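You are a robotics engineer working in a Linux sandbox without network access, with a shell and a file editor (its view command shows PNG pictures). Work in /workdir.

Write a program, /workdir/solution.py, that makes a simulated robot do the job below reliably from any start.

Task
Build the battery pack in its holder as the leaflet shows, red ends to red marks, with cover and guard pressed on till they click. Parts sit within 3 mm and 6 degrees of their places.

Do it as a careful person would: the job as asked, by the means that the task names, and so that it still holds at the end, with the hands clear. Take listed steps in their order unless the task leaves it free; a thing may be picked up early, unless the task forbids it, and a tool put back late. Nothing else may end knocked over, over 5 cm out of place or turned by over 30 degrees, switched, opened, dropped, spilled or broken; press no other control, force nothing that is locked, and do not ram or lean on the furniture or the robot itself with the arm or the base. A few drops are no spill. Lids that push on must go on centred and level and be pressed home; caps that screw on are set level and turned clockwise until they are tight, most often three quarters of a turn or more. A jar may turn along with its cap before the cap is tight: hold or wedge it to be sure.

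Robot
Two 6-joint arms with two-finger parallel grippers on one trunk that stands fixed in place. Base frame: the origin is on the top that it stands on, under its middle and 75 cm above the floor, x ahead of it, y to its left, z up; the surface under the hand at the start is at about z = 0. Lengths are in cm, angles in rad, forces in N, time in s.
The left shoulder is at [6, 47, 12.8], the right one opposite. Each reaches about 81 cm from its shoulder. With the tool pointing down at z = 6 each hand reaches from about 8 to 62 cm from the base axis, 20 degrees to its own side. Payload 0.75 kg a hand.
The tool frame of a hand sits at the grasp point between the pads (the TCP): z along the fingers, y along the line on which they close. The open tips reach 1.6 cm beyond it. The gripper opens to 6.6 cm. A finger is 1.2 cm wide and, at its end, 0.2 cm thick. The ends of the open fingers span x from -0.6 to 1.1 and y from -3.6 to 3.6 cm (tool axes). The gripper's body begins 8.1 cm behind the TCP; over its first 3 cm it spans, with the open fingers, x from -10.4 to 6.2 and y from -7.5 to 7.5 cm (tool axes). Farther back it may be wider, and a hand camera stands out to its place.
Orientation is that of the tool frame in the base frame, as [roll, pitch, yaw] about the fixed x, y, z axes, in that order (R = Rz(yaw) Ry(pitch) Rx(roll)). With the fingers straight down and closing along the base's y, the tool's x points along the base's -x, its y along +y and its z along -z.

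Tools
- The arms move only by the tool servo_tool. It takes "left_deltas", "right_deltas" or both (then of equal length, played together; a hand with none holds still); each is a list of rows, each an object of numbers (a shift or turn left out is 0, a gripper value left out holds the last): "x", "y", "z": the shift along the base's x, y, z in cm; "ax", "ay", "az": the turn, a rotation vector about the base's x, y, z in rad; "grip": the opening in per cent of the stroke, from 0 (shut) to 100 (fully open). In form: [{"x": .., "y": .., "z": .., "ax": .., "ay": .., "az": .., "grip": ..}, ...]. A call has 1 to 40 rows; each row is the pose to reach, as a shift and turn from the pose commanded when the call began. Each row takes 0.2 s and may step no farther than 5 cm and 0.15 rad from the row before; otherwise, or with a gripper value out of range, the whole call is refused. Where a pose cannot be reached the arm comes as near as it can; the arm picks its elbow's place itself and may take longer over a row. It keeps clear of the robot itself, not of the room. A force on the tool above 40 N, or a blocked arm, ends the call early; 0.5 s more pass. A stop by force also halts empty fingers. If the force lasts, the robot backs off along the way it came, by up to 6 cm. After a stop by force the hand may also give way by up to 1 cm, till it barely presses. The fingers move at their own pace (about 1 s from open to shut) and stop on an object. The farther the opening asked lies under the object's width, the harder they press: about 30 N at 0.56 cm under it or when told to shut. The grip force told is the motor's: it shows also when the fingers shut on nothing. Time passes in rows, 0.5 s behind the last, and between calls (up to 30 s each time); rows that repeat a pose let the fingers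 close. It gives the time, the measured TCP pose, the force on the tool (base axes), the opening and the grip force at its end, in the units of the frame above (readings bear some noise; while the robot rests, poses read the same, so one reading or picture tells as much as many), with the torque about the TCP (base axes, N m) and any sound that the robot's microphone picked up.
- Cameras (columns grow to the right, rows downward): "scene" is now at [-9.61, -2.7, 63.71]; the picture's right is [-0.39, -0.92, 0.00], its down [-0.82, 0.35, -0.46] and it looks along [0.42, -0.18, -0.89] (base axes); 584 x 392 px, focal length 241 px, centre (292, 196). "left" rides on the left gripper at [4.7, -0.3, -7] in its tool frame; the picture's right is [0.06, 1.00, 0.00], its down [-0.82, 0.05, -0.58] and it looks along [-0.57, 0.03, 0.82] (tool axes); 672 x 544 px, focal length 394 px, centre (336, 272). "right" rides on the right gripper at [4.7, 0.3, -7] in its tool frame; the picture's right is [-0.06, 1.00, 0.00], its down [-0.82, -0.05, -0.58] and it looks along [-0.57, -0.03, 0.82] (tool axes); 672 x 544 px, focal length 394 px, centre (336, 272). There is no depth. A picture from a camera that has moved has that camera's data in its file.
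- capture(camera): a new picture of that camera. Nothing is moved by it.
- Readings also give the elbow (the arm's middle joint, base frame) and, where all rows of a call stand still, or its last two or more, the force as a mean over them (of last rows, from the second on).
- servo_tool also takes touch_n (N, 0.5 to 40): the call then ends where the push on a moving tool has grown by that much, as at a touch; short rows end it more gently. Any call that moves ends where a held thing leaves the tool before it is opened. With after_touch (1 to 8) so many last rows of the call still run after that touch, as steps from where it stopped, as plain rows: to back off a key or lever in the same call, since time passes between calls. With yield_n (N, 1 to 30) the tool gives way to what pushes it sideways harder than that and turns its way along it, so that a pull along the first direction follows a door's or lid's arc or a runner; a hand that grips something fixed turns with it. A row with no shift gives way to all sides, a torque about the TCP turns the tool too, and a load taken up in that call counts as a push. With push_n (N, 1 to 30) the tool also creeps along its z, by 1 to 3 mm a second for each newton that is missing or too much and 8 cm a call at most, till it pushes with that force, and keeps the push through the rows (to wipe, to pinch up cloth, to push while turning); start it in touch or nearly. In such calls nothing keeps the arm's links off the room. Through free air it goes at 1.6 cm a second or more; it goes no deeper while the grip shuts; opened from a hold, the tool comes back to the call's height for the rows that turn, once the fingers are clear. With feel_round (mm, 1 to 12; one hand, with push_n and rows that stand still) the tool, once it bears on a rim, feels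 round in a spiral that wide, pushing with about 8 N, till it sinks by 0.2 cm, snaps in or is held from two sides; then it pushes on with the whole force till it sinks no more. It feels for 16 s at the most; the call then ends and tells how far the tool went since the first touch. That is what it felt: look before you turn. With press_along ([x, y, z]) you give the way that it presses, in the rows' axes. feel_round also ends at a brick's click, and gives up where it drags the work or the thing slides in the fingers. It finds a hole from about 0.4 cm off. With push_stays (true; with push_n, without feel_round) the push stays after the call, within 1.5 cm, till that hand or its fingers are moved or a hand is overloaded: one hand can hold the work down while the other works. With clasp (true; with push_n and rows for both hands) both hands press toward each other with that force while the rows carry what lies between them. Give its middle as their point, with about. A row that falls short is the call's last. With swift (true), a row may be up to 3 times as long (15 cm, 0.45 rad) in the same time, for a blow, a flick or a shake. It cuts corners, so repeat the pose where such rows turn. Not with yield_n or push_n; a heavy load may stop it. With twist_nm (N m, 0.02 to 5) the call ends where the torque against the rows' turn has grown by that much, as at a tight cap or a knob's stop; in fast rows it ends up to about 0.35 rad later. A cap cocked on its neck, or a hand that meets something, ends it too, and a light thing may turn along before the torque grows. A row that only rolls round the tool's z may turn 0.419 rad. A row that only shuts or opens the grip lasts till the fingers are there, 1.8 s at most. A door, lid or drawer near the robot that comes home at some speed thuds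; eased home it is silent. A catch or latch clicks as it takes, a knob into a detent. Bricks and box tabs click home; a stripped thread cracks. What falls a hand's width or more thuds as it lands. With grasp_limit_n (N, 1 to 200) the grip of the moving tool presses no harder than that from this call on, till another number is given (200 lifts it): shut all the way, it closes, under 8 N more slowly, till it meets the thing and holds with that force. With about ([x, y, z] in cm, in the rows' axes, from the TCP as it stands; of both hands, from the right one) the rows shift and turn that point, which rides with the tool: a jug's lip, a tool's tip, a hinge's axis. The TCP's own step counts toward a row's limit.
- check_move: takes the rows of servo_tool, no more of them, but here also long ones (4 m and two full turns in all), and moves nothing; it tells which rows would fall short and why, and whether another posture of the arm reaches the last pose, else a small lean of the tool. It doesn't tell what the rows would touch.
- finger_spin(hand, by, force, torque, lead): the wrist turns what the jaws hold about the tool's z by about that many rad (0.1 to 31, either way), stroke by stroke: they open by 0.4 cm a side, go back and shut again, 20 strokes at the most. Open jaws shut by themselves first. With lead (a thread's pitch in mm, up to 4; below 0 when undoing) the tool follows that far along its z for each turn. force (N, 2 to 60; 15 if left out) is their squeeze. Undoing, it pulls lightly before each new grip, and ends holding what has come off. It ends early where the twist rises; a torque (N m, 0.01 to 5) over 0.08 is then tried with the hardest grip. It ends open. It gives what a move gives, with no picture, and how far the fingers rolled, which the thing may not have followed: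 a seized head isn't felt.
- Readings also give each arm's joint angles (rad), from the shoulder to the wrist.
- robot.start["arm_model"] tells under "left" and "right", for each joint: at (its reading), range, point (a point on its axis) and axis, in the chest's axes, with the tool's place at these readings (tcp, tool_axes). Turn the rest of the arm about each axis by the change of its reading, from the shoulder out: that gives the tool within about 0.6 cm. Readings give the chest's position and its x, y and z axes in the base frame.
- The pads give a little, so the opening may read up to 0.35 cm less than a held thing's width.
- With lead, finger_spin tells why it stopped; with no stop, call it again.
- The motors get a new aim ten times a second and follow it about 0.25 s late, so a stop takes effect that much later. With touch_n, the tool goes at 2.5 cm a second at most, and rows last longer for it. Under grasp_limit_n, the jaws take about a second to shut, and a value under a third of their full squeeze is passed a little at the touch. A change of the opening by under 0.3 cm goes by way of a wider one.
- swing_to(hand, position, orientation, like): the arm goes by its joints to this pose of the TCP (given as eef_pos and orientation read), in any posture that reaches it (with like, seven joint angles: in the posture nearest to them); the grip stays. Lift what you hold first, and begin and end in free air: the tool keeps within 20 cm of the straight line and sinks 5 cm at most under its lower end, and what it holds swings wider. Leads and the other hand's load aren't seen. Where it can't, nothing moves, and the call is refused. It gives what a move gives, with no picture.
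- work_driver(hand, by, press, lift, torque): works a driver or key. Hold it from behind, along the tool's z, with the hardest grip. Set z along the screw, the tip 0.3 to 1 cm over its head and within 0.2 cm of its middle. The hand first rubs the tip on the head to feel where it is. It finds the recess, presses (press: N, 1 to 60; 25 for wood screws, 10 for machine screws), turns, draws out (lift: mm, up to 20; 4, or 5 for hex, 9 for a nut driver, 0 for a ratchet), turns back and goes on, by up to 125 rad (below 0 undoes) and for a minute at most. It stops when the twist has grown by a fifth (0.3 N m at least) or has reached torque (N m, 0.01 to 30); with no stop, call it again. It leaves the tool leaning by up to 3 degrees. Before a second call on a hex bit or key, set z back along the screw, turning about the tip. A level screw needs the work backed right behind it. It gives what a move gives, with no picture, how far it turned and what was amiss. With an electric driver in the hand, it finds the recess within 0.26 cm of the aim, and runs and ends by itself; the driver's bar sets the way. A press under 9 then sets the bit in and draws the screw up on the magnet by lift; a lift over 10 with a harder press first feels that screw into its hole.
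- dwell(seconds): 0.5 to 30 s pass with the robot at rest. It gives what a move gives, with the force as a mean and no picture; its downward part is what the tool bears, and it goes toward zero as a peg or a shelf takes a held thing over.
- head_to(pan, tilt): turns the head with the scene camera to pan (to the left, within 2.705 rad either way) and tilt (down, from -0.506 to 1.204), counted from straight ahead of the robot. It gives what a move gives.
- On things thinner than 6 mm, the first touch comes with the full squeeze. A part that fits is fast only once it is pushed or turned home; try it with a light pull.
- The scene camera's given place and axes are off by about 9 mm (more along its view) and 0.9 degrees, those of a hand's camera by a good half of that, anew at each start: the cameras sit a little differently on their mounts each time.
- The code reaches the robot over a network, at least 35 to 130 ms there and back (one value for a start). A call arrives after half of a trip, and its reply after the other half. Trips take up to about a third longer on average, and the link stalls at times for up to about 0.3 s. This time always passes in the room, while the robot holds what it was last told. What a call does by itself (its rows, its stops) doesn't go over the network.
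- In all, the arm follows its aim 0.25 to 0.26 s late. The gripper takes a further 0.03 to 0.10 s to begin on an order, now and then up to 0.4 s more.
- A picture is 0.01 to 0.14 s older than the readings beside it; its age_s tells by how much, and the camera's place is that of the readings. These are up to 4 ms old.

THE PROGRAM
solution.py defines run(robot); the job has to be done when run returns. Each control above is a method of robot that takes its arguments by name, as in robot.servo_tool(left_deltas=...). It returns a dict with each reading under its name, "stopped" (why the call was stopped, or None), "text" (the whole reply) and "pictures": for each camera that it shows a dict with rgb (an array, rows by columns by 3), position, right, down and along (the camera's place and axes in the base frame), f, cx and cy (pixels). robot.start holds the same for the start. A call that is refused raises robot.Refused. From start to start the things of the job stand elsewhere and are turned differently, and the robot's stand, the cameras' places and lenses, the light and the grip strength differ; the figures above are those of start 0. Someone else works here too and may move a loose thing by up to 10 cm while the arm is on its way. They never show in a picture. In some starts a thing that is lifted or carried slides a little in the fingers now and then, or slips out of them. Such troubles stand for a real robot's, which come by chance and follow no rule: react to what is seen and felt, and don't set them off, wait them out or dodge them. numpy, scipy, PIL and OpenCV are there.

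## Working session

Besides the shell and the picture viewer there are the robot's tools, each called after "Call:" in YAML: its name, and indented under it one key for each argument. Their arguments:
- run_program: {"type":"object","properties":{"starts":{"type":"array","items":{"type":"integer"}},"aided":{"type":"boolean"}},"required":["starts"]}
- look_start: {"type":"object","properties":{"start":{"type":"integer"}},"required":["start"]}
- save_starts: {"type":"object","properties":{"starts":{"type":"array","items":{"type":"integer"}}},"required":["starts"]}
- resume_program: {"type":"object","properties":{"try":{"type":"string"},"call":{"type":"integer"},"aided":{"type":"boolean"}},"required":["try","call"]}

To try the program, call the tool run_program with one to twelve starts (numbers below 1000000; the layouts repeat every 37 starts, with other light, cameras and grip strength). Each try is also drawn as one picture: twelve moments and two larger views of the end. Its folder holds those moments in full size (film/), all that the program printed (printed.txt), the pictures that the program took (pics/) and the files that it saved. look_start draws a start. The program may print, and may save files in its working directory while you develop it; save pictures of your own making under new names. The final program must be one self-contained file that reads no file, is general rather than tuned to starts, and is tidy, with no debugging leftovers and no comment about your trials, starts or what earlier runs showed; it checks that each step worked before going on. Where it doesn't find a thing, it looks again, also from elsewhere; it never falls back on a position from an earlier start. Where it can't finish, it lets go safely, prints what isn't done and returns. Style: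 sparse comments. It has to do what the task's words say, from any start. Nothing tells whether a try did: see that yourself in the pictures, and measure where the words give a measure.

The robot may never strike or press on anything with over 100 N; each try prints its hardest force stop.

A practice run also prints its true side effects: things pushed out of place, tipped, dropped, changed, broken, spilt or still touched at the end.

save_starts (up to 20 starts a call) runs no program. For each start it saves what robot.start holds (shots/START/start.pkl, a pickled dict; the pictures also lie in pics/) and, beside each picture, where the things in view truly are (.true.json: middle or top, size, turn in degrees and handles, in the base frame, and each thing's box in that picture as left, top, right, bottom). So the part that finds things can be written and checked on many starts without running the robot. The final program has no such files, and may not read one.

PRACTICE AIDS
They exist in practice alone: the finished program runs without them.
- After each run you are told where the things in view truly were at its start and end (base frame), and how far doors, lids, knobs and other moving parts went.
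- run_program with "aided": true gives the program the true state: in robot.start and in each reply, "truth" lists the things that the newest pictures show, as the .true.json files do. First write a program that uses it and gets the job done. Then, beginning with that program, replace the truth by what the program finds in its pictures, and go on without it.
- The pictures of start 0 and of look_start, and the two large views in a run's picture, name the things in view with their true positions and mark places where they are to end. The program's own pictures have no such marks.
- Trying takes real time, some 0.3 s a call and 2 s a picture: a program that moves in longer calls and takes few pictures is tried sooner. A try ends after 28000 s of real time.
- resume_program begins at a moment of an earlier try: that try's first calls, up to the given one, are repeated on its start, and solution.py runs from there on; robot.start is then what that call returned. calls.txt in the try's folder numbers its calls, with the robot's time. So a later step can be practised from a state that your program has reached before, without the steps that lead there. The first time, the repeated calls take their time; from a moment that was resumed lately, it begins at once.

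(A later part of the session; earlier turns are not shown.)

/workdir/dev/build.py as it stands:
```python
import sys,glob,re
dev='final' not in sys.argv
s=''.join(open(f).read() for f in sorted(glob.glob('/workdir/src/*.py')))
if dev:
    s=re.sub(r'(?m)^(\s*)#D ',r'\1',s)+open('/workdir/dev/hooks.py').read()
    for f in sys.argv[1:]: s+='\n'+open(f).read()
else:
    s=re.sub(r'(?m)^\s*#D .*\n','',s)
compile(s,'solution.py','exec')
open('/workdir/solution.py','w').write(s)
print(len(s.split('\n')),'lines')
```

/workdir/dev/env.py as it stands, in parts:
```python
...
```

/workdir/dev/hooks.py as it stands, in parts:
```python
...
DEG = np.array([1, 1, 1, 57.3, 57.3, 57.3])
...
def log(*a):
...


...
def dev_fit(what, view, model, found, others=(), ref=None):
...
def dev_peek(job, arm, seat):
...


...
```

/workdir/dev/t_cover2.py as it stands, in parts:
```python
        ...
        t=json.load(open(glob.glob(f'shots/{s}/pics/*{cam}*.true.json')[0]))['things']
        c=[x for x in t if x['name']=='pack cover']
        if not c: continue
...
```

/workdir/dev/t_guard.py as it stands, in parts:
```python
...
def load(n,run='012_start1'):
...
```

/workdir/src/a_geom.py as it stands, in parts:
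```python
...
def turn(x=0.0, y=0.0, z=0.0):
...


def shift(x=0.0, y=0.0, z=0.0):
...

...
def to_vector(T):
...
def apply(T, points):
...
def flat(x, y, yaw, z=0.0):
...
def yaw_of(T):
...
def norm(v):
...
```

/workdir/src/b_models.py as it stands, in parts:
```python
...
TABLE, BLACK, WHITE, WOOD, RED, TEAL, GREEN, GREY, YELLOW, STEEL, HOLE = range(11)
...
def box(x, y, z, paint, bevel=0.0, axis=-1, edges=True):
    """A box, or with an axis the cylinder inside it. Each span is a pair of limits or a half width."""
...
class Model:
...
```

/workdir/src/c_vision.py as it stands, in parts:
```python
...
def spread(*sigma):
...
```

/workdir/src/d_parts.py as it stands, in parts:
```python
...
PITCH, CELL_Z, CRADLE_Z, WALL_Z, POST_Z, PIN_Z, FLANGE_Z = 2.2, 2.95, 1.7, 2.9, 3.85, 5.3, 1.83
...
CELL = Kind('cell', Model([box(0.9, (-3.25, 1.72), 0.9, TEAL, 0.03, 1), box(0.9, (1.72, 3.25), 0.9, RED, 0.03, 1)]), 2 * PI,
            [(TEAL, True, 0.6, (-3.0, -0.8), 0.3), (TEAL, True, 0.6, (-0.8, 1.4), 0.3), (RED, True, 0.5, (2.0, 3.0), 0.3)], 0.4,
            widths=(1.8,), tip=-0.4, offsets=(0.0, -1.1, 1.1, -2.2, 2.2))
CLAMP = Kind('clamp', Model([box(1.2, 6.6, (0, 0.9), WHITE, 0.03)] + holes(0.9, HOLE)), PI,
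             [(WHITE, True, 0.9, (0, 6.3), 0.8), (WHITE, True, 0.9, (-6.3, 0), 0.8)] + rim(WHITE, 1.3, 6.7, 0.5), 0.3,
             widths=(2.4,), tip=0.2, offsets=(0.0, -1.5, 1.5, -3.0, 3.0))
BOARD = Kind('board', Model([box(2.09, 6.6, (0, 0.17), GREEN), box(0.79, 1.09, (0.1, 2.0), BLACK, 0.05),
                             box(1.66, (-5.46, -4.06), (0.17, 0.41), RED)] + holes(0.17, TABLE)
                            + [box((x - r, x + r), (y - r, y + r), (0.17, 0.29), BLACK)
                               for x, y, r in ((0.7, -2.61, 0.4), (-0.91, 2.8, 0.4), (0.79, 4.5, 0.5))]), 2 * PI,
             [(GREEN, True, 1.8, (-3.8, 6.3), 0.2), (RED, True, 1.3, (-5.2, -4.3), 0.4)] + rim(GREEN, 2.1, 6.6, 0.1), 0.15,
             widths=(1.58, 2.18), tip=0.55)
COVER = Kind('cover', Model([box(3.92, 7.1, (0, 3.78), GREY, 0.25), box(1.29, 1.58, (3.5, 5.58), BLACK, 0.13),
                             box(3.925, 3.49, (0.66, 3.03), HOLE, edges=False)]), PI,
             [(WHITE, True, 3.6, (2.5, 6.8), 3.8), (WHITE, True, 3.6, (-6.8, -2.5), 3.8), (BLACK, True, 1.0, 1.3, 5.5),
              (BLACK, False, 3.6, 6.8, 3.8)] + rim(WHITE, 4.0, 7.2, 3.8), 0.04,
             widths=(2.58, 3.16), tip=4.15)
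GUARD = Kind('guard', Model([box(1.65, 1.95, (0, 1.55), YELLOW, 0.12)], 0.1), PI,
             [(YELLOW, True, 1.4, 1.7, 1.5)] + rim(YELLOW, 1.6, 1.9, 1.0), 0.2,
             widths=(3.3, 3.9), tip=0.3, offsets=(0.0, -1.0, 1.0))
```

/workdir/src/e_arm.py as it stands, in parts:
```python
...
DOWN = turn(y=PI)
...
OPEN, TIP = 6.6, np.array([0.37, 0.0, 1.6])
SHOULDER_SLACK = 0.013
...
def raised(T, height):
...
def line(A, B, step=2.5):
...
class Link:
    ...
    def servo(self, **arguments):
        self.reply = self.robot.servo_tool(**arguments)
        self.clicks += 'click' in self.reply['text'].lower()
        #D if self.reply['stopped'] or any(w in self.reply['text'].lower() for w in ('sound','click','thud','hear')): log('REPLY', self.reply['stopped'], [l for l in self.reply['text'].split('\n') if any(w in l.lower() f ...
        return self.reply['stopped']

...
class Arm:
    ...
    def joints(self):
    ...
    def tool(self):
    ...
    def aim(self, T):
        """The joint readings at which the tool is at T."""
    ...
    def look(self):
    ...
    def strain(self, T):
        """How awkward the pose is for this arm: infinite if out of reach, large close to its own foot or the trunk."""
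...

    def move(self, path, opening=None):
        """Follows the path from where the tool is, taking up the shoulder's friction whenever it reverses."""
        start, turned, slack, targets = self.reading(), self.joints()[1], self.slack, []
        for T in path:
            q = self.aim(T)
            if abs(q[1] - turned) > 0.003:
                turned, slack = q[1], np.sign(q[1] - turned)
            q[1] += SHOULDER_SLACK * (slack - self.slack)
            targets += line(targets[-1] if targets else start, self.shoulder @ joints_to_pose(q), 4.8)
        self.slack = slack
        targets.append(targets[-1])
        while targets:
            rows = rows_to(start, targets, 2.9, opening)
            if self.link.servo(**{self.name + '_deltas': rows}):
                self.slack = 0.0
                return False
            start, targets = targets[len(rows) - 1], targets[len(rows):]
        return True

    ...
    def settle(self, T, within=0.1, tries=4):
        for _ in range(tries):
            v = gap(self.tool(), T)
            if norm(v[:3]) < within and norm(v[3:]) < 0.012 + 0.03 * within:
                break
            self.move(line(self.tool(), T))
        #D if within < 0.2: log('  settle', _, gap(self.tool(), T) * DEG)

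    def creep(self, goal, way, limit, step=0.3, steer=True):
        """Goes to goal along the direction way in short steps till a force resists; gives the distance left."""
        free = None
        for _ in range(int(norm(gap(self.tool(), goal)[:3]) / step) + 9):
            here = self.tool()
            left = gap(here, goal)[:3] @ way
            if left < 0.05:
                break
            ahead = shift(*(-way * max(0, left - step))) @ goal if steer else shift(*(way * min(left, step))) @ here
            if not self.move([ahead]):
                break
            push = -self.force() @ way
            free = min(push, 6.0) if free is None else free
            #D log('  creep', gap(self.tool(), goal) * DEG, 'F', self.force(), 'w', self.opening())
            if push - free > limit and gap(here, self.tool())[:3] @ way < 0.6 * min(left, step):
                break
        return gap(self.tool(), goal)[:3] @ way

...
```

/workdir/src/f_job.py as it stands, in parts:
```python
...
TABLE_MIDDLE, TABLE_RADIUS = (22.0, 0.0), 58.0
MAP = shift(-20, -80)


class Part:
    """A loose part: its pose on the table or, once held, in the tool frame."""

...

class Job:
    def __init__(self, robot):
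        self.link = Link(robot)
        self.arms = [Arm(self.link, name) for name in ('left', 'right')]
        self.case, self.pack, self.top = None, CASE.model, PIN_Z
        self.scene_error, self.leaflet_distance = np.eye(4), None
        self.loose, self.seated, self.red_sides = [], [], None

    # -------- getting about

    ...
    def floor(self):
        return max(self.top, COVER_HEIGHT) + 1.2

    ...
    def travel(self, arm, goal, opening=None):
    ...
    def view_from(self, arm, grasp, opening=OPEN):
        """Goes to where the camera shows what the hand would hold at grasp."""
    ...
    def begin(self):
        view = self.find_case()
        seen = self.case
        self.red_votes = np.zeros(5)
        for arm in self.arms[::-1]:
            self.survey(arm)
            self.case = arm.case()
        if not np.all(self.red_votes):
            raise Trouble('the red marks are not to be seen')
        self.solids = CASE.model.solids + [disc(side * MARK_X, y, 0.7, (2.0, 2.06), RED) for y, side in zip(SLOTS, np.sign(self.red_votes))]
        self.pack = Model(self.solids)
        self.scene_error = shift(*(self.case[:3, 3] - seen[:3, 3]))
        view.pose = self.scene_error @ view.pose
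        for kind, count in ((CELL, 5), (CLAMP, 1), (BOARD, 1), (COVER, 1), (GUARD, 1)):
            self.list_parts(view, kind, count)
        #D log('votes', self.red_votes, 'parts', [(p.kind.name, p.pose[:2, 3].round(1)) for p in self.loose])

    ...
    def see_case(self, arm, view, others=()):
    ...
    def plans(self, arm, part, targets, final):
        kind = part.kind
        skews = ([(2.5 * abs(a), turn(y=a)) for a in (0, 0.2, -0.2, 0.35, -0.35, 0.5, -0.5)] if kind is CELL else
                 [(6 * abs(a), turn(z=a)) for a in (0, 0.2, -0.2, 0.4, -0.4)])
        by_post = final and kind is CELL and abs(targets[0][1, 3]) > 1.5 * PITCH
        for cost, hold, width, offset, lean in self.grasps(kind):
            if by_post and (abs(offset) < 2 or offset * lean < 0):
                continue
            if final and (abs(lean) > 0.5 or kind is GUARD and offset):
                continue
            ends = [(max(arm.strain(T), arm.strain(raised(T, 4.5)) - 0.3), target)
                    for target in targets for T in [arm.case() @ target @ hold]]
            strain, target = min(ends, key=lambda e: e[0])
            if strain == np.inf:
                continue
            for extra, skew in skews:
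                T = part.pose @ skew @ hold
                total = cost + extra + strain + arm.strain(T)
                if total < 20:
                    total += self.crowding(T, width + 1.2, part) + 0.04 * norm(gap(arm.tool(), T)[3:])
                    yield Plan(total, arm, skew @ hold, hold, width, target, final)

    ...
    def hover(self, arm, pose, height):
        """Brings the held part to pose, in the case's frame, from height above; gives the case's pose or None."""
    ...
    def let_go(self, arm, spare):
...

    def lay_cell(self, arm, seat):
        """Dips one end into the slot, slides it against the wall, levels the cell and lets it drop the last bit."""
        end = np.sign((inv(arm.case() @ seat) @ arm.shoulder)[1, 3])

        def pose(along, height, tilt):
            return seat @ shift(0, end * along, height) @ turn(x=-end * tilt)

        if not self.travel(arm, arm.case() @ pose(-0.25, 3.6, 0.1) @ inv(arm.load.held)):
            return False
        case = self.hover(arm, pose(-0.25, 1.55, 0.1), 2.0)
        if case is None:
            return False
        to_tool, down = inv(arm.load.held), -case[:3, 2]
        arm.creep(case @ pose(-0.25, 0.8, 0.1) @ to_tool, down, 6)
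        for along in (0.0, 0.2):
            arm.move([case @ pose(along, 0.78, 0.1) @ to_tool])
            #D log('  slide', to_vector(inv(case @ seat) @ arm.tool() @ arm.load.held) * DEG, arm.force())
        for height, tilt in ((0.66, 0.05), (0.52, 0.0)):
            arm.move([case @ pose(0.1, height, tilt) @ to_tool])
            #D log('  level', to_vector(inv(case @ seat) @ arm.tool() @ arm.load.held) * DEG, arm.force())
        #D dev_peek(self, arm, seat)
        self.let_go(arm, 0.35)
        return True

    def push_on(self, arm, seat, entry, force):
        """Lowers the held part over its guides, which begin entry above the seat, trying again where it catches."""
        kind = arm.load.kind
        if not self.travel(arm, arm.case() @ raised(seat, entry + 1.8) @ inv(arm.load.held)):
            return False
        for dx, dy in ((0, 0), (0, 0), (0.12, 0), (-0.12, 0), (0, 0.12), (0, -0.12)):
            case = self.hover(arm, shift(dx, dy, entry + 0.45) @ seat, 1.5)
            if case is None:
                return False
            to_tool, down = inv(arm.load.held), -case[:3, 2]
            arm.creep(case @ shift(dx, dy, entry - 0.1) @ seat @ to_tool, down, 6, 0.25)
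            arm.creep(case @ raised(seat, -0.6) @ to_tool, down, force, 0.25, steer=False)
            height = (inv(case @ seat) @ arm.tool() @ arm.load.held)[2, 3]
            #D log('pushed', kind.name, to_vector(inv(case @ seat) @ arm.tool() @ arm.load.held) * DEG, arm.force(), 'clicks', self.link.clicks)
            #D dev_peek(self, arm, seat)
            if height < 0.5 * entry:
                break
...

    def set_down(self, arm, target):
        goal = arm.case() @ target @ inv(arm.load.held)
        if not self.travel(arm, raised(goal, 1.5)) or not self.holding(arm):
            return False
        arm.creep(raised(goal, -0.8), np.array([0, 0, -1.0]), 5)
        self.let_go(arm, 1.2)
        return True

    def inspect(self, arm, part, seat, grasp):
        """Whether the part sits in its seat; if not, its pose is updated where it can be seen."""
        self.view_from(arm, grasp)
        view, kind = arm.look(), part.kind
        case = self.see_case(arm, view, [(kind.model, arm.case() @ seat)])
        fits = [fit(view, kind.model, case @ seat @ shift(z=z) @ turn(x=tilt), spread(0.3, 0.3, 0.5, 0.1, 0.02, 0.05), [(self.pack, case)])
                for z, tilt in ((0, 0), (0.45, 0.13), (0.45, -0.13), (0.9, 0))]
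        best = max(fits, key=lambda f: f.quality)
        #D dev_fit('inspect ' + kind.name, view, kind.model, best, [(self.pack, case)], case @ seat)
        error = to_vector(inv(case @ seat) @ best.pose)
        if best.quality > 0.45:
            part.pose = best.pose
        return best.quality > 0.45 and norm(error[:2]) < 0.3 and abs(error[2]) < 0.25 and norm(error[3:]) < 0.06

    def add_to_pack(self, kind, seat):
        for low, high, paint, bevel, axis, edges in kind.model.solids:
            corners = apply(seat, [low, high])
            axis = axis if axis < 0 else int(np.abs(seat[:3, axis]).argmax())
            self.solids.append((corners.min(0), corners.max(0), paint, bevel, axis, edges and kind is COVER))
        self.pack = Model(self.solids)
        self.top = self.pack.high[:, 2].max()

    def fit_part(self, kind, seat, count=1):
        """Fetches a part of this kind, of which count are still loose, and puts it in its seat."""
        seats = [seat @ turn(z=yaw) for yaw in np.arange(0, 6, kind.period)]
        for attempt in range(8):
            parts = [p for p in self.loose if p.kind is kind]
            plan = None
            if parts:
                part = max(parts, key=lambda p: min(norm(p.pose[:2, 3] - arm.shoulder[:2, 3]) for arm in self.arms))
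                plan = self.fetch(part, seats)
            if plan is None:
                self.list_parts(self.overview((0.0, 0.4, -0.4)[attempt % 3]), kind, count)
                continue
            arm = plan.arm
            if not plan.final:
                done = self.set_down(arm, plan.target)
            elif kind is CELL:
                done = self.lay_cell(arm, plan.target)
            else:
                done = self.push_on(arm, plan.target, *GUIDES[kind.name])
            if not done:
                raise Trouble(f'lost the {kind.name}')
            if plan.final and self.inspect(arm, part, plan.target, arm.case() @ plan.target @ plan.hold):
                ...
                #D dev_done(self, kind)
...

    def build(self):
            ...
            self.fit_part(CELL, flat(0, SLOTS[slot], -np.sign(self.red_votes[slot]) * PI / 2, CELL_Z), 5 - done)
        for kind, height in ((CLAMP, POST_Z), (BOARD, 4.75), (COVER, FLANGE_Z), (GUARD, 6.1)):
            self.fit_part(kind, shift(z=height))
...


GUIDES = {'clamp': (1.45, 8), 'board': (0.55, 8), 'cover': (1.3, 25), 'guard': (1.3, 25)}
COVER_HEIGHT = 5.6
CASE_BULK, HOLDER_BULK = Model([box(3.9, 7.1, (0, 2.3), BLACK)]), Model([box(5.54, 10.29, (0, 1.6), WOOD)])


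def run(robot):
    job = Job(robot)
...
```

```bash
cd /workdir; sed -i "s/if x\['name'\]=='pack cover'\]/if x['name']=='pack cover' and 'box' in x]/" dev/t_cover2.py; python3 dev/t_cover2.py
```

```text
52 [200. 181. 137.]
53 [189. 170. 130.]
57 [203. 184. 143.]
63 [201. 183. 141.]
[[222. 203. 160.]
 [186. 165. 125.]
 [160. 147. 103.]
 [183. 163. 121.]
 [211. 188. 142.]
 [204. 182. 134.]
 [192. 172. 130.]
 [218. 195. 149.]
 [208. 191. 153.]
 [197. 184. 147.]
 [192. 173. 130.]
 [215. 192. 142.]
 [157. 143. 112.]
 [216. 193. 149.]
 [155. 142. 113.]
 [180. 161. 121.]
 [216. 193. 144.]
 [208. 187. 145.]
 [192. 172. 128.]
 [205. 184. 142.]
 [146. 127.  95.]
 [153. 135. 100.]
 [188. 168. 124.]
 [183. 166. 127.]
 [199. 181. 141.]
 [202. 190. 154.]
 [211. 189. 144.]] [192.556 173.556 132.407]
(175, 155, 115) 0.60 241 [-0.06 -0.02 -0.02  0.11  0.32] 0.89 198 [-0.03  0.   -0.04  0.17  0.32] 0.71 319 [-0.06 -0.   -0.08 -0.01  1.02] 0.71 250 [ 0.07 -0.04 -0.13 -0.18 -0.9 ]
(195, 175, 135) 0.93 239 [-0.08 -0.05 -0.07 -0.19  0.42] 0.95 199 [-0.04 -0.01 -0.05  0.02  0.44] 0.72 319 [-0.06 -0.   -0.09 -0.    0.99] 0.71 249 [ 0.08 -0.04 -0.13 -0.17 -0.98]
(205, 185, 143) 0.93 237 [-0.08 -0.05 -0.08 -0.24  0.45] 0.94 199 [-0.05 -0.02 -0.06 -0.03  0.46] 0.72 319 [-0.06 -0.   -0.1  -0.01  0.97] 0.71 249 [ 0.08 -0.04 -0.13 -0.19 -1.  ]
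```

```bash
cd /workdir; cat > dev/t_cover3.py <<'E'
import sys; sys.path.insert(0,'/workdir/dev')
from t_guard import *
PAINT[GREY]=(200,180,138)
V={n:load(n) for n in (52,53,57,63)}
for hx,hy,h,b,bx,by,top,bb in ((3.9,7.1,3.7,.15,1.29,1.58,5.6,.13),(3.88,7.08,3.65,.1,1.29,1.58,5.55,.13),(3.88,7.08,3.6,.1,1.3,1.6,5.5,.13),(3.88,7.08,3.6,.1,1.3,1.6,5.55,.2),(3.88,7.08,3.6,.05,1.28,1.58,5.5,.08),(3.88,7.08,3.5,.05,1.28,1.58,5.55,.1)):
    m=Model([box(hx, hy, (0, h), GREY, b), box(bx, by, (3.4, top), BLACK, bb), box(hx+.005, 3.49, (0.66, 3.03), HOLE, edges=False)])
    out=[]
    for n,p in ((52,flat(23.73,-28.61,np.radians(47+90))),(53,flat(23.77,-28.65,np.radians(47+90))),(57,None),(63,None)):
        v,d=V[n]; o=[]
        if p is None: p=d['case']@shift(z=2.0); o=[(CASE.model,d['case'])]
        f=fit(v,m,p,LYING,o,(18,10,6,3.5,2.5))
        out.append(f'{f.quality:.2f} {(to_vector(inv(p)@f.pose)*[1,1,1,57,57,57]).round(2)[:5]}')
    print(hx,hy,h,b,top,*out)
E
python3 dev/t_cover3.py
```

```text
3.9 7.1 3.7 0.15 5.6 0.93 [-0.08 -0.05 -0.08 -0.22  0.44] 0.95 [-0.05 -0.01 -0.05 -0.    0.45] 0.72 [-0.06 -0.   -0.1  -0.    0.98] 0.71 [ 0.08 -0.04 -0.13 -0.18 -0.99]
3.88 7.08 3.65 0.1 5.55 0.91 [-0.08 -0.05 -0.02 -0.21  0.41] 0.91 [-0.04 -0.01 -0.01 -0.01  0.45] 0.71 [-0.04 -0.   -0.04 -0.    0.82] 0.73 [ 0.07 -0.04 -0.07 -0.17 -0.94]
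3.88 7.08 3.6 0.1 5.5 0.91 [-0.08 -0.05  0.02 -0.16  0.48] 0.90 [-0.05 -0.02  0.03  0.03  0.43] 0.73 [-0.03 -0.   -0.    0.01  0.52] 0.72 [ 0.07 -0.04 -0.02 -0.19 -0.95]
3.88 7.08 3.6 0.1 5.55 0.92 [-0.08 -0.05  0.02 -0.18  0.48] 0.93 [-0.05 -0.01  0.04 -0.01  0.5 ] 0.74 [-0.03 -0.   -0.   -0.    0.51] 0.72 [ 0.07 -0.04 -0.02 -0.17 -0.91]
3.88 7.08 3.6 0.05 5.5 0.93 [-0.08 -0.05 -0.01 -0.18  0.32] 0.93 [-0.05 -0.02 -0.   -0.02  0.27] 0.71 [-0.04 -0.   -0.04  0.02  0.32] 0.71 [ 0.07 -0.04 -0.07 -0.14 -0.71]
3.88 7.08 3.5 0.05 5.55 0.95 [-0.09 -0.05  0.08 -0.24  0.59] 0.87 [-0.05 -0.02  0.1  -0.01  0.41] 0.71 [-0.03 -0.01  0.05 -0.08  0.33] 0.67 [ 0.07 -0.04  0.03 -0.17 -0.77]
```

```bash
cd /workdir; python3 - <<'E'
import re
def sub(f,a,b,n=1):
    s=open(f).read(); assert s.count(a)>=1,(f,a); open(f,'w').write(s.replace(a,b) if n==0 else s.replace(a,b,n))
sub('src/b_models.py','(175, 155, 115)','(200, 180, 138)')
sub('src/d_parts.py','''[box(3.92, 7.1, (0, 3.78), GREY, 0.25), box(1.29, 1.58, (3.5, 5.58), BLACK, 0.13),
                             box(3.925, 3.49,''','''[box(3.88, 7.08, (0, 3.6), GREY, 0.08), box(1.29, 1.59, (3.4, 5.53), BLACK, 0.1),
                             box(3.885, 3.49,''')
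sub('src/d_parts.py','box(1.65, 1.95, (0, 1.55), YELLOW, 0.12)','box(1.62, 1.92, (0, 1.58), YELLOW, 0.15)')
sub('src/d_parts.py','offsets=(0.0, -1.1, 1.1, -2.2, 2.2)','offsets=(-2.4, 2.4, 0.0)')
sub('src/e_arm.py',"""self.clicks += 'click' in self.reply['text'].lower()""","""self.clicks += any(sound in self.reply['text'] for sound in ('snap', 'click'))
        #D dev_servo(self, arguments)""")
sub('src/e_arm.py','''    def move(self, path, opening=None):''','''    def leaning(self, T):
        """T, leant about the fingertips if that spares the shoulder a short way back through its friction."""
        q, now = self.aim(T), self.joints()[1]
        if not 0 < (now - q[1]) * self.slack < SHOULDER_SLACK:
            return T
        about, axis = T @ shift(*TIP), T[:3, :3].T @ [-np.sin(q[0]), np.cos(q[0]), 0]
        rate = (self.aim(about @ turn(*0.01 * axis) @ shift(*-TIP))[1] - q[1]) / 0.01
        return about @ turn(*np.clip((now - q[1]) / rate, -0.03, 0.03) * axis) @ shift(*-TIP)

    def move(self, path, opening=None):''')
sub('src/e_arm.py','''        for T in path:
            q = self.aim(T)
''','''        for T in path:
            q = self.aim(self.leaning(T) if len(path) == 1 else T)
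''')
sub('src/e_arm.py','''            v = gap(self.tool(), T)
            if norm(v[:3]) < within and''','''            v = gap(self.tool(), self.leaning(T))
            if norm(v[:3]) < within and''')
sub('src/e_arm.py','''        free = None
        for _ in range(int(norm(gap(self.tool(), goal)[:3]) / step) + 9):
            here = self.tool()
            left = gap(here, goal)[:3] @ way
            if left < 0.05:
                break''','''        free, clicks = None, self.link.clicks
        for _ in range(int(norm(gap(self.tool(), goal)[:3]) / step) + 9):
            here = self.tool()
            left = gap(here, goal)[:3] @ way
            if left < 0.05 or self.link.clicks > clicks:
                break''')
f='src/f_job.py'
sub(f,"return max(self.top, COVER_HEIGHT) + 1.2","return max(self.top, COVER.model.high[:, 2].max()) + 2.2")
sub(f,'''            if by_post and (abs(offset) < 2 or offset * lean < 0):
                continue
''','''            if final and kind is CELL and not offset or by_post and offset * lean <= 0:
                continue
''')
sub(f,'''for target in targets for T in [arm.case() @ target @ hold]]''','''for target in targets for T in [arm.case() @ target @ (dipped(hold, 0, 0) if final and kind is CELL else np.eye(4)) @ hold]]''')
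sub(f,'''class Job:
''','''def dipped(hold, along, lift):
    """A cell's pose from its seat with the end far from the fingers dipped; along and lift tell where that end is."""
    end = -np.sign(apply(hold, TIP)[1])
    return shift(0, end * (3.25 + along), lift) @ turn(x=-end * 0.16) @ shift(0, -end * 3.25)


class Job:
''')
s=open(f).read()
a=s.index('    def lay_cell'); b=s.index('    def set_down')
s=s[:a]+'''    def lay_cell(self, arm, seat):
        """Dips the far end into the slot, slides it against the wall and lowers the held end."""
        hold = inv(arm.load.held)
        if not self.travel(arm, arm.case() @ seat @ dipped(hold, -0.45, 3.3) @ hold):
            return False
        case = self.hover(arm, seat @ dipped(hold, -0.45, 1.25), 2.0)
        if case is None:
            return False
        hold, down = inv(arm.load.held), -case[:3, 2]
        arm.creep(case @ seat @ dipped(hold, -0.45, 0.15) @ hold, down, 6, 0.4)
        for along in (0.0, 0.15):
            arm.move([case @ seat @ dipped(hold, along, 0.1) @ hold])
            #D log('  slide', to_vector(inv(case @ seat @ dipped(hold, 0, 0)) @ arm.tool() @ arm.load.held) * DEG, arm.force())
        height = apply(inv(case) @ arm.tool(), TIP)[2] - WALL_Z - 0.15
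        arm.creep(raised(arm.tool(), -height), down, 9, 0.3, steer=False)
        #D dev_peek(self, arm, seat)
        self.let_go(arm, 0.3)
        return True

    def push_on(self, arm, seat):
        """Lowers the held part over its guides and presses it home, trying again where it catches."""
        #D kind = arm.load.kind
        clear, entry, force = GUIDES[arm.load.kind.name]
        clicks = self.link.clicks
        if not self.travel(arm, arm.case() @ raised(seat, clear + 1.8) @ inv(arm.load.held)):
            return False
        for dx, dy in ((0, 0), (0, 0), (0.12, 0), (-0.12, 0), (0, 0.12), (0, -0.12)):
            case = self.hover(arm, shift(dx, dy, clear + 0.45) @ seat, 1.5)
            if case is None:
                return False
            hold, down = inv(arm.load.held), -case[:3, 2]
            arm.creep(case @ shift(dx, dy, entry + 0.3) @ seat @ hold, down, 6, 0.5)
            arm.creep(case @ shift(dx, dy, entry - 0.1) @ seat @ hold, down, 6, 0.22)
            arm.creep(case @ raised(seat, -0.6) @ hold, down, force, 0.28, steer=False)
            height = (inv(case @ seat) @ arm.tool() @ arm.load.held)[2, 3]
            #D log('pushed', kind.name, to_vector(inv(case @ seat) @ arm.tool() @ arm.load.held) * DEG, arm.force(), 'clicks', self.link.clicks)
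            #D dev_peek(self, arm, seat)
            if self.link.clicks > clicks:
                arm.move([raised(arm.tool(), -0.25)])
                break
            if height < 0.25 and arm.load.kind in (CLAMP, BOARD):
                break
            arm.move(line(arm.tool(), case @ raised(seat, clear + 1.4) @ hold, 0.7))
        self.let_go(arm, 1.2)
        return True

'''+s[b:]
a=s.index('    def inspect'); b=s.index('    def add_to_pack')
s=s[:a]+'''    def inspect(self, arm, part, seat, grasp):
        """Whether the part sits in its seat; if not, its pose is updated where it can be seen."""
        kind, middle = part.kind, shift(*apply(arm.case() @ seat, [0, 0, part.kind.tip + 1.6]))
        upright = middle @ turn(z=yaw_of(grasp @ DOWN)) @ DOWN
        self.view_from(arm, min((upright @ turn(z=a) for a in (-0.7, 0.7)), key=lambda T: arm.strain(raised(T, 6))))
        view = arm.look()
        case = self.see_case(arm, view, [(kind.model, arm.case() @ seat)])
        others = [(self.pack, case)]
        level = fit(view, kind.model, case @ seat, spread(0.3, 0.3, 0.003, 1e-4, 1e-4, 1e-4 if kind is CELL else 0.05), others)
        fits = [fit(view, kind.model, case @ seat @ shift(z=z) @ turn(x=tilt), spread(0.3, 0.3, 0.5, 0.1, 0.02, 0.05), others)
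                for z, tilt in ((0, 0), (0.45, 0.13), (0.45, -0.13), (0.9, 0))]
        best = max(fits, key=lambda f: f.quality)
        #D dev_fit('level ' + kind.name, view, kind.model, level, others, case @ seat)
        #D dev_fit('inspect ' + kind.name, view, kind.model, best, others, case @ seat)
        error = to_vector(inv(case @ seat) @ level.pose)
        if best.quality > 0.45:
            part.pose = best.pose
        return level.quality > max(0.5, best.quality - 0.2) and norm(error[:2]) < 0.22 and abs(error[5]) < 0.03

'''+s[b:]
s=s.replace("done = self.push_on(arm, plan.target, *GUIDES[kind.name])","done = self.push_on(arm, plan.target)")
s=s.replace("(COVER, FLANGE_Z), (GUARD, 6.1)","(COVER, 2.0), (GUARD, 6.3)")
s=s.replace("""GUIDES = {'clamp': (1.45, 8), 'board': (0.55, 8), 'cover': (1.3, 25), 'guard': (1.3, 25)}
COVER_HEIGHT = 5.6
CASE_BULK, HOLDER_BULK = Model([box(3.9, 7.1, (0, 2.3), BLACK)]), Model([box(5.54, 10.29, (0, 1.6), WOOD)])


""","")
s=s.replace("MAP = shift(-20, -80)\n","""MAP = shift(-20, -80)
CASE_BULK, HOLDER_BULK = Model([box(3.9, 7.1, (0, 2.3), BLACK)]), Model([box(5.54, 10.29, (0, 1.6), WOOD)])
# Heights over its seat at which a part clears the pack and meets its guides, and the force to press it with.
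GUIDES = {'clamp': (1.45, 1.45, 7), 'board': (0.55, 0.55, 7), 'cover': (3.3, 1.0, 24), 'guard': (1.25, 1.25, 24)}
""")
s=s.replace("self.loose, self.seated, self.red_sides = [], [], None","self.loose, self.solids, self.red_votes = [], [], np.zeros(5)").replace("        self.red_votes = np.zeros(5)\n","")
open(f,'w').write(s)
open('dev/hooks.py','a').write('''

def dev_servo(link, arguments):
    keep = {k: v for k, v in link.reply.items() if k != 'pictures'}
    with open('servo.pk', 'ab') as f:
        _pk.dump((arguments, keep), f)
''')
E
python3 dev/build.py
```

```text
1325 lines
```

Call:
run_program:
  starts: [1]

```text
start 1: the program ran to its end; ended at 242 s after 176 calls; force stops 0; side effects: cells cell2 is still touched; picture: runs/014_start1/film.png
truly, at the start (base frame, cm): battery cell middle [22.8, 33.8, 1.7], turned -82.0 degrees; battery cell middle [23.5, 29.2, 1.7], turned -82.0 degrees; battery cell middle [24.1, 24.6, 1.7], turned -82.0 degrees; battery cell middle [24.8, 20.1, 1.7], turned -82.0 degrees; battery cell middle [25.4, 15.5, 1.7], turned -82.0 degrees; cell clamp middle [34.2, 35.4, 0.5], turned -116.0 degrees; circuit board middle [41.3, -3.5, 1.0], turned 63.0 degrees; pack cover middle [23.9, -29.2, 2.8], turned 47.0 degrees; terminal guard middle [26.3, -42.3, 0.8], turned 27.0 degrees; lower pack case middle [27.0, -4.0, 3.3], turned -90.0 degrees; cell cradle middle [24.1, 24.7, 0.6], turned -82.0 degrees; battery pack leaflet middle [52.8, 29.0, 13.3], turned -93.0 degrees; stereo camera leaflet middle [59.1, -28.0, 13.3], turned 90.0 degrees
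truly, at the end (base frame, cm): battery cell middle [22.8, 33.7, 1.7], turned -82.0 degrees; battery cell middle [23.5, 29.2, 1.7], turned -82.0 degrees; battery cell middle [23.9, 24.8, 4.0], turned -82.0 degrees; battery cell middle [26.9, 0.5, 2.9], turned 90.0 degrees; battery cell middle [27.0, -8.4, 2.9], turned -89.0 degrees; cell clamp middle [34.2, 35.4, 0.5], turned -116.0 degrees; circuit board middle [41.3, -3.5, 1.0], turned 63.0 degrees; pack cover middle [23.9, -29.2, 2.8], turned 47.0 degrees; terminal guard middle [26.3, -42.3, 0.8], turned 27.0 degrees; cell cradle middle [24.1, 24.7, 0.6], turned -82.0 degrees; lower pack case middle [27.0, -4.0, 3.3], turned -90.0 degrees; battery pack leaflet middle [52.8, 29.0, 13.3], turned -93.0 degrees; stereo camera leaflet middle [59.1, -28.0, 13.3], turned 90.0 degrees
.18  0.26] F [ 3.4 -2.1  4.9] w 1.69
 209.1   creep [-0.04  0.09 -0.04  0.29  0.18  0.25] F [ 3.4 -1.1  4.7] w 1.69
 209.1 peek cell q=0.68 n=90 f020_029 at [26.81  0.21  3.21] d [-0.02 -0.13  0.28  6.32  0.18  0.31]
 218.1 case q=0.65 n=598 f021_030 at [26.94 -4.25  0.1 ] d [ 0.04 -0.04  0.1   0.28 -0.59 -0.08]
 218.1   calib left chi 3.7 local [ 0.03 -0.02  0.09  0.22 -0.5  -0.07]
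 218.1 level cell q=0.80 n=93 f021_031 at [26.84  0.24  3.05] d [-0.09 -0.1   0.   -0.   -0.    0.  ]
 218.1 inspect cell q=0.89 n=98 f021_032 at [26.96  0.3   3.23] d [-0.15  0.01  0.18  3.71 -0.12  1.51]
 218.1 DONE cell
 218.1 plan cell left 1.03 pick [-0.   -2.03  1.2  -2.22  2.22  0.  ] width 1.8 True
 227.2 locate cell q=0.88 n=126 f022_033 at [24.22 24.44  1.57] d [ 0.2  -0.26  0.05  0.16 -0.01  0.16]
 227.2 plan cell left 0.93 pick [-0.   -2.03  1.2  -2.22  2.22  0.  ] width 1.8 True
 229.5 locate cell q=0.84 n=120 f023_034 at [24.18 24.43  1.67] d [ 0.   -0.04  0.1  -0.17 -0.01 -0.08]
 232.9   settle 1 [-0.03 -0.05  0.02 -0.56 -0.43 -0.28]
 234.0   creep [-0.29  0.23 -2.09  0.47  0.53 -0.08] F [0.2 0.3 2.7] w 2.77
 235.0   creep [-0.06  0.02 -1.49 -0.05  0.02 -0.1 ] F [ 0.6 -0.6  2.4] w 2.77
 236.0   creep [-0.03 -0.03 -0.92 -0.01  0.04 -0.12] F [ 0.8 -0.7  2. ] w 2.77
 237.1   creep [ 0.04 -0.03 -0.26 -0.13  0.05  0.14] F [1.5 0.1 3.6] w 2.77
 238.2   creep [ 0.03  0.08 -0.03  0.32  0.12  0.24] F [ 0.  -1.   3.2] w 2.77
 239.8 grasp cell left 0.03 width 1.69 [ 0.05  0.06  0.06  0.22 -0.01  0.24]
 241.3 CHECK 36 left hand would fall short: row 35 (row 35: the arm is stret ... (row 35: the arm is stretched; short by 0.8 cm and 0.07 rad; another posture of the arm reaches the last pose)
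 241.3 CHECK 37 left hand would fall short: row 36 (row 36: the arm is stret ... (row 36: the arm is stretched; short by 0.7 cm and 0.035 rad; another posture of the arm reaches the last pose)
 241.3 CHECK 37 left hand would fall short: row 36 (row 36: the arm is stret ... (row 36: the arm is stretched; short by 0.7 cm and 0.07 rad; another posture of the arm reaches the last pose)
 241.3 CHECK 37 left hand would fall short: row 36 (row 36: the arm is stret ... (row 36: the arm is stretched; short by 0.7 cm and 0.035 rad; another posture of the arm reaches the last pose)
 241.3 CHECK 40 left hand would fall short: row 39 (row 39: the arm is stret ... (row 39: the arm is stretched; short by 0.8 cm and 0.105 rad; another posture of the arm reaches the last pose)
Not finished: lost the cell
```

```bash
cd /workdir; R=runs/014_start1; sed -n '/votes/,$p' $R/printed.txt | grep -v "calib\| case q" | cut -c1-150 | head -100
```

```text
  84.2 votes [ 14. -15.  16. -14.  15.] parts [('cell', array([24.5, 24.9])), ('cell', array([24.9, 20.2])), ('cell', array([23.1, 34.1])), ('cell', a
  93.6 plan cell right 1.93 pick [ 0.45 -2.27  1.23  2.06 -2.12 -0.53] width 1.8 True
 101.4 locate cell q=0.93 n=120 f010_013 at [24.46 16.16  1.64] d [-0.75 -1.15 -0.06  0.05 -0.    1.55]
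 101.4 plan cell right 1.91 pick [ 0.45 -2.27  1.23  2.06 -2.12 -0.53] width 1.8 True
 104.6 locate cell q=0.82 n=119 f011_014 at [24.51 16.14  1.61] d [ 0.02  0.05 -0.03 -0.31  0.08 -0.04]
 105.9   settle 0 [-0.04 -0.03  0.06  0.26  0.2  -0.16]
 106.9   creep [ 0.12  0.68 -1.5   0.44  0.17 -0.12] F [ -3.2 -11.3   0.7] w 2.79
 108.0   creep [ 0.14  0.36 -1.18 -0.32 -0.04  0.02] F [-2.3 -4.9  1. ] w 2.79
 109.0   creep [ 0.04  0.28 -0.35 -0.03 -0.17 -0.03] F [ -3.3 -11.    0.5] w 2.79
 110.1   creep [-0.1  -0.04 -0.09  0.07 -0.11 -0.05] F [ -2.9 -13.    0.8] w 2.79
 111.1   creep [-0.11 -0.05 -0.05  0.07 -0.11 -0.05] F [-0.6 -1.1  1.1] w 2.79
 112.8 grasp cell left 0.01 width 1.69 [-0.16 -0.07 -0.09 -0.04  0.15  0.41]
 119.1 held cell q=0.88 n=91 f012_015 at [25.98 -7.81  7.2 ] d [-0.01 -0.12  0.13 -1.87  0.01  0.29]
 121.9   creep [ 0.03  0.03 -1.57  0.01  0.17  0.38] F [0.3 0.1 1.5] w 1.69
 122.9   creep [ 0.02 -0.06 -1.06  0.01  0.08  0.13] F [0.6 0.8 1.5] w 1.69
 124.0   creep [ 0.04 -0.07 -0.62 -0.13  0.12 -0.34] F [0.2 1.2 1.8] w 1.69
 125.0   creep [ 0.08  0.01 -0.01  0.29 -0.2  -0.23] F [-0.3 -0.2  1.4] w 1.69
 125.0 held cell q=0.88 n=90 f013_017 at [25.94 -7.87  4.71] d [ 0.    0.   -0.    0.19 -0.   -0.06]
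 129.7   settle 3 [ 0.05  0.09  0.05  0.49 -0.08 -0.03]
 130.8   creep [-0.09 -0.22 -0.93 -0.44  0.31 -0.09] F [2.  1.8 2. ] w 1.69
 131.9   creep [ 0.03 -0.03 -0.61 -0.02 -0.01 -0.  ] F [ 0.  -0.9  2.4] w 1.69
 133.0   creep [ 0.05 -0.05 -0.29 -0.01  0.06 -0.03] F [1.3 0.9 1.8] w 1.69
 134.1   creep [ 0.06 -0.01  0.03 -0.   -0.04 -0.  ] F [0.4 1.6 2.7] w 1.69
 135.2   slide [ 0.12 -0.27  0.03 -0.02 -0.12  0.21] [-3.4 -2.3  3.8]
 136.2   slide [ 0.06  0.08 -0.1  -0.31 -0.1  -0.3 ] [-5.4 -7.   1.8]
 137.3   creep [-0.01 -0.02 -0.18 -0.   -0.11 -0.01] F [-3.2 -3.3  3. ] w 1.69
 138.3   creep [-0.01 -0.07  0.02  0.   -0.16  0.01] F [-4.  -3.1  4. ] w 1.69
 138.3 peek cell q=0.80 n=93 f014_019 at [26.55 -7.85  3.25] d [-0.    0.09  0.34 -7.22 -0.34 -0.97]
 146.4 level cell q=0.82 n=98 f015_021 at [26.45 -7.82  3.03] d [-0.02  0.01 -0.    0.   -0.    0.  ]
 146.4 inspect cell q=0.90 n=99 f015_022 at [26.42 -7.85  3.12] d [ 0.01 -0.02  0.08 -2.88  0.    1.33]
 146.4 DONE cell
 153.3 plan cell left 1.04 pick [ 0.    2.27  1.3   2.14  2.14 -0.16] width 1.8 True
 158.4 locate cell q=0.89 n=120 f016_023 at [24.87 19.99  1.52] d [-1.01 -1.11 -0.12  0.5  -0.03 -0.1 ]
 158.4 plan cell left 1.04 pick [ 0.    2.27  1.3   2.14  2.14 -0.16] width 1.8 True
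 161.7 locate cell q=0.88 n=124 f017_024 at [24.83 19.97  1.64] d [-0.01  0.05  0.12  0.32  0.    0.23]
 164.0   settle 1 [ 0.08 -0.04  0.1  -0.42 -0.31 -0.01]
 165.1   creep [ 0.19  0.33 -1.89  0.23 -0.04 -0.05] F [-0.3  1.3  1.9] w 2.79
 166.1   creep [ 0.08  0.17 -1.39  0.29  0.33 -0.01] F [-0.1 -0.1  2.6] w 2.79
 167.2   creep [ 0.1  -0.04 -0.83  0.26  0.11 -0.04] F [ 0.6 -1.9  3.3] w 2.79
 168.2   creep [ 0.08 -0.07 -0.09 -0.46 -0.08 -0.05] F [0.2 0.  3. ] w 2.79
 169.2   creep [-0.03  0.05 -0.05 -0.04 -0.12  0.52] F [ 0.4 -0.5  2.6] w 2.79
 170.9 grasp cell left 0.05 width 1.69 [-0.06  0.06 -0.    0.13 -0.1   0.54]
 183.5 held cell q=0.86 n=92 f018_025 at [27.29  0.36  6.22] d [ 0.01  0.03 -0.11  2.92 -0.01  0.22]
 186.2   creep [-0.06  0.04 -2.18  0.17 -0.1   0.07] F [-5.6  9.7 -1.8] w 1.69
 187.2   creep [-0.12  0.17 -2.08  0.64  0.12  0.1 ] F [ 0.6 -0.6  3.1] w 1.69
 188.5   creep [-0.07  0.02 -1.62  0.11 -0.1  -0.06] F [ 0.7 -0.9  2.3] w 1.69
 189.5   creep [-0.14 -0.1  -1.08 -0.29  0.14 -0.01] F [ 1.7 -2.   2.4] w 1.69
 190.5   creep [ 0.05  0.01 -0.42 -0.01 -0.1  -0.17] F [ 1.2 -2.9  1.5] w 1.69
 191.6   creep [ 0.09 -0.05 -0.06  0.1   0.02 -0.19] F [ 0.9 -2.1  2.7] w 1.69
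 192.7   creep [ 0.05 -0.07  0.07 -0.12  0.03 -0.01] F [-1.4  2.1  1.5] w 1.69
 192.7 held cell q=0.82 n=89 f019_027 at [27.3   0.25  4.61] d [-0.    0.02  0.01  0.12 -0.03  0.07]
 197.6   settle 3 [ 0.02  0.08 -0.13 -0.21 -0.27  0.1 ]
 198.6   creep [-0.08  0.11 -1.02 -0.15 -0.1   0.08] F [-3.1  3.5  0. ] w 1.69
 199.7   creep [-0.04 -0.   -0.61 -0.21 -0.09  0.07] F [ 0.1 -1.6  1.7] w 1.69
 200.7   creep [-0.04  0.02 -0.36 -0.15  0.02  0.05] F [ 1.7 -1.3  1.6] w 1.69
 201.8   creep [-0.   -0.03  0.2   0.07  0.14 -0.11] F [ 1.2 -3.8  6.7] w 1.69
 202.9   slide [-0.02  0.38 -0.12  0.02  0.07  0.15] [ 1.9 -0.9  2.6]
 203.9   slide [-0.13 -0.11 -0.01 -0.28  0.8   0.28] [ 0.7  4.6 -2. ]
 204.9   creep [ 0.   -0.   -0.4  -0.11 -0.    0.01] F [ 2.7 -1.   1.1] w 1.69
 206.0   creep [-0.01  0.03 -0.36  0.    0.    0.17] F [ 2.4 -2.5  2.7] w 1.69
 207.1   creep [-0.01  0.07 -0.28  0.18  0.06  0.27] F [ 3.  -1.7  4.7] w 1.69
 208.1   creep [-0.04  0.1  -0.12  0.29  0.18  0.26] F [ 3.4 -2.1  4.9] w 1.69
 209.1   creep [-0.04  0.09 -0.04  0.29  0.18  0.25] F [ 3.4 -1.1  4.7] w 1.69
 209.1 peek cell q=0.68 n=90 f020_029 at [26.81  0.21  3.21] d [-0.02 -0.13  0.28  6.32  0.18  0.31]
 218.1 level cell q=0.80 n=93 f021_031 at [26.84  0.24  3.05] d [-0.09 -0.1   0.   -0.   -0.    0.  ]
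 218.1 inspect cell q=0.89 n=98 f021_032 at [26.96  0.3   3.23] d [-0.15  0.01  0.18  3.71 -0.12  1.51]
 218.1 DONE cell
 218.1 plan cell left 1.03 pick [-0.   -2.03  1.2  -2.22  2.22  0.  ] width 1.8 True
 227.2 locate cell q=0.88 n=126 f022_033 at [24.22 24.44  1.57] d [ 0.2  -0.26  0.05  0.16 -0.01  0.16]
 227.2 plan cell left 0.93 pick [-0.   -2.03  1.2  -2.22  2.22  0.  ] width 1.8 True
 229.5 locate cell q=0.84 n=120 f023_034 at [24.18 24.43  1.67] d [ 0.   -0.04  0.1  -0.17 -0.01 -0.08]
 232.9   settle 1 [-0.03 -0.05  0.02 -0.56 -0.43 -0.28]
 234.0   creep [-0.29  0.23 -2.09  0.47  0.53 -0.08] F [0.2 0.3 2.7] w 2.77
 235.0   creep [-0.06  0.02 -1.49 -0.05  0.02 -0.1 ] F [ 0.6 -0.6  2.4] w 2.77
 236.0   creep [-0.03 -0.03 -0.92 -0.01  0.04 -0.12] F [ 0.8 -0.7  2. ] w 2.77
 237.1   creep [ 0.04 -0.03 -0.26 -0.13  0.05  0.14] F [1.5 0.1 3.6] w 2.77
 238.2   creep [ 0.03  0.08 -0.03  0.32  0.12  0.24] F [ 0.  -1.   3.2] w 2.77
 239.8 grasp cell left 0.03 width 1.69 [ 0.05  0.06  0.06  0.22 -0.01  0.24]
 241.3 CHECK 36 left hand would fall short: row 35 (row 35: the arm is stret ... (row 35: the arm is stretched; short by 0.8 cm and 0.07 rad; another 
 241.3 CHECK 37 left hand would fall short: row 36 (row 36: the arm is stret ... (row 36: the arm is stretched; short by 0.7 cm and 0.035 rad; another
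 241.3 CHECK 37 left hand would fall short: row 36 (row 36: the arm is stret ... (row 36: the arm is stretched; short by 0.7 cm and 0.07 rad; another 
 241.3 CHECK 37 left hand would fall short: row 36 (row 36: the arm is stret ... (row 36: the arm is stretched; short by 0.7 cm and 0.035 rad; another
 241.3 CHECK 40 left hand would fall short: row 39 (row 39: the arm is stret ... (row 39: the arm is stretched; short by 0.8 cm and 0.105 rad; another
Not finished: lost the cell
```

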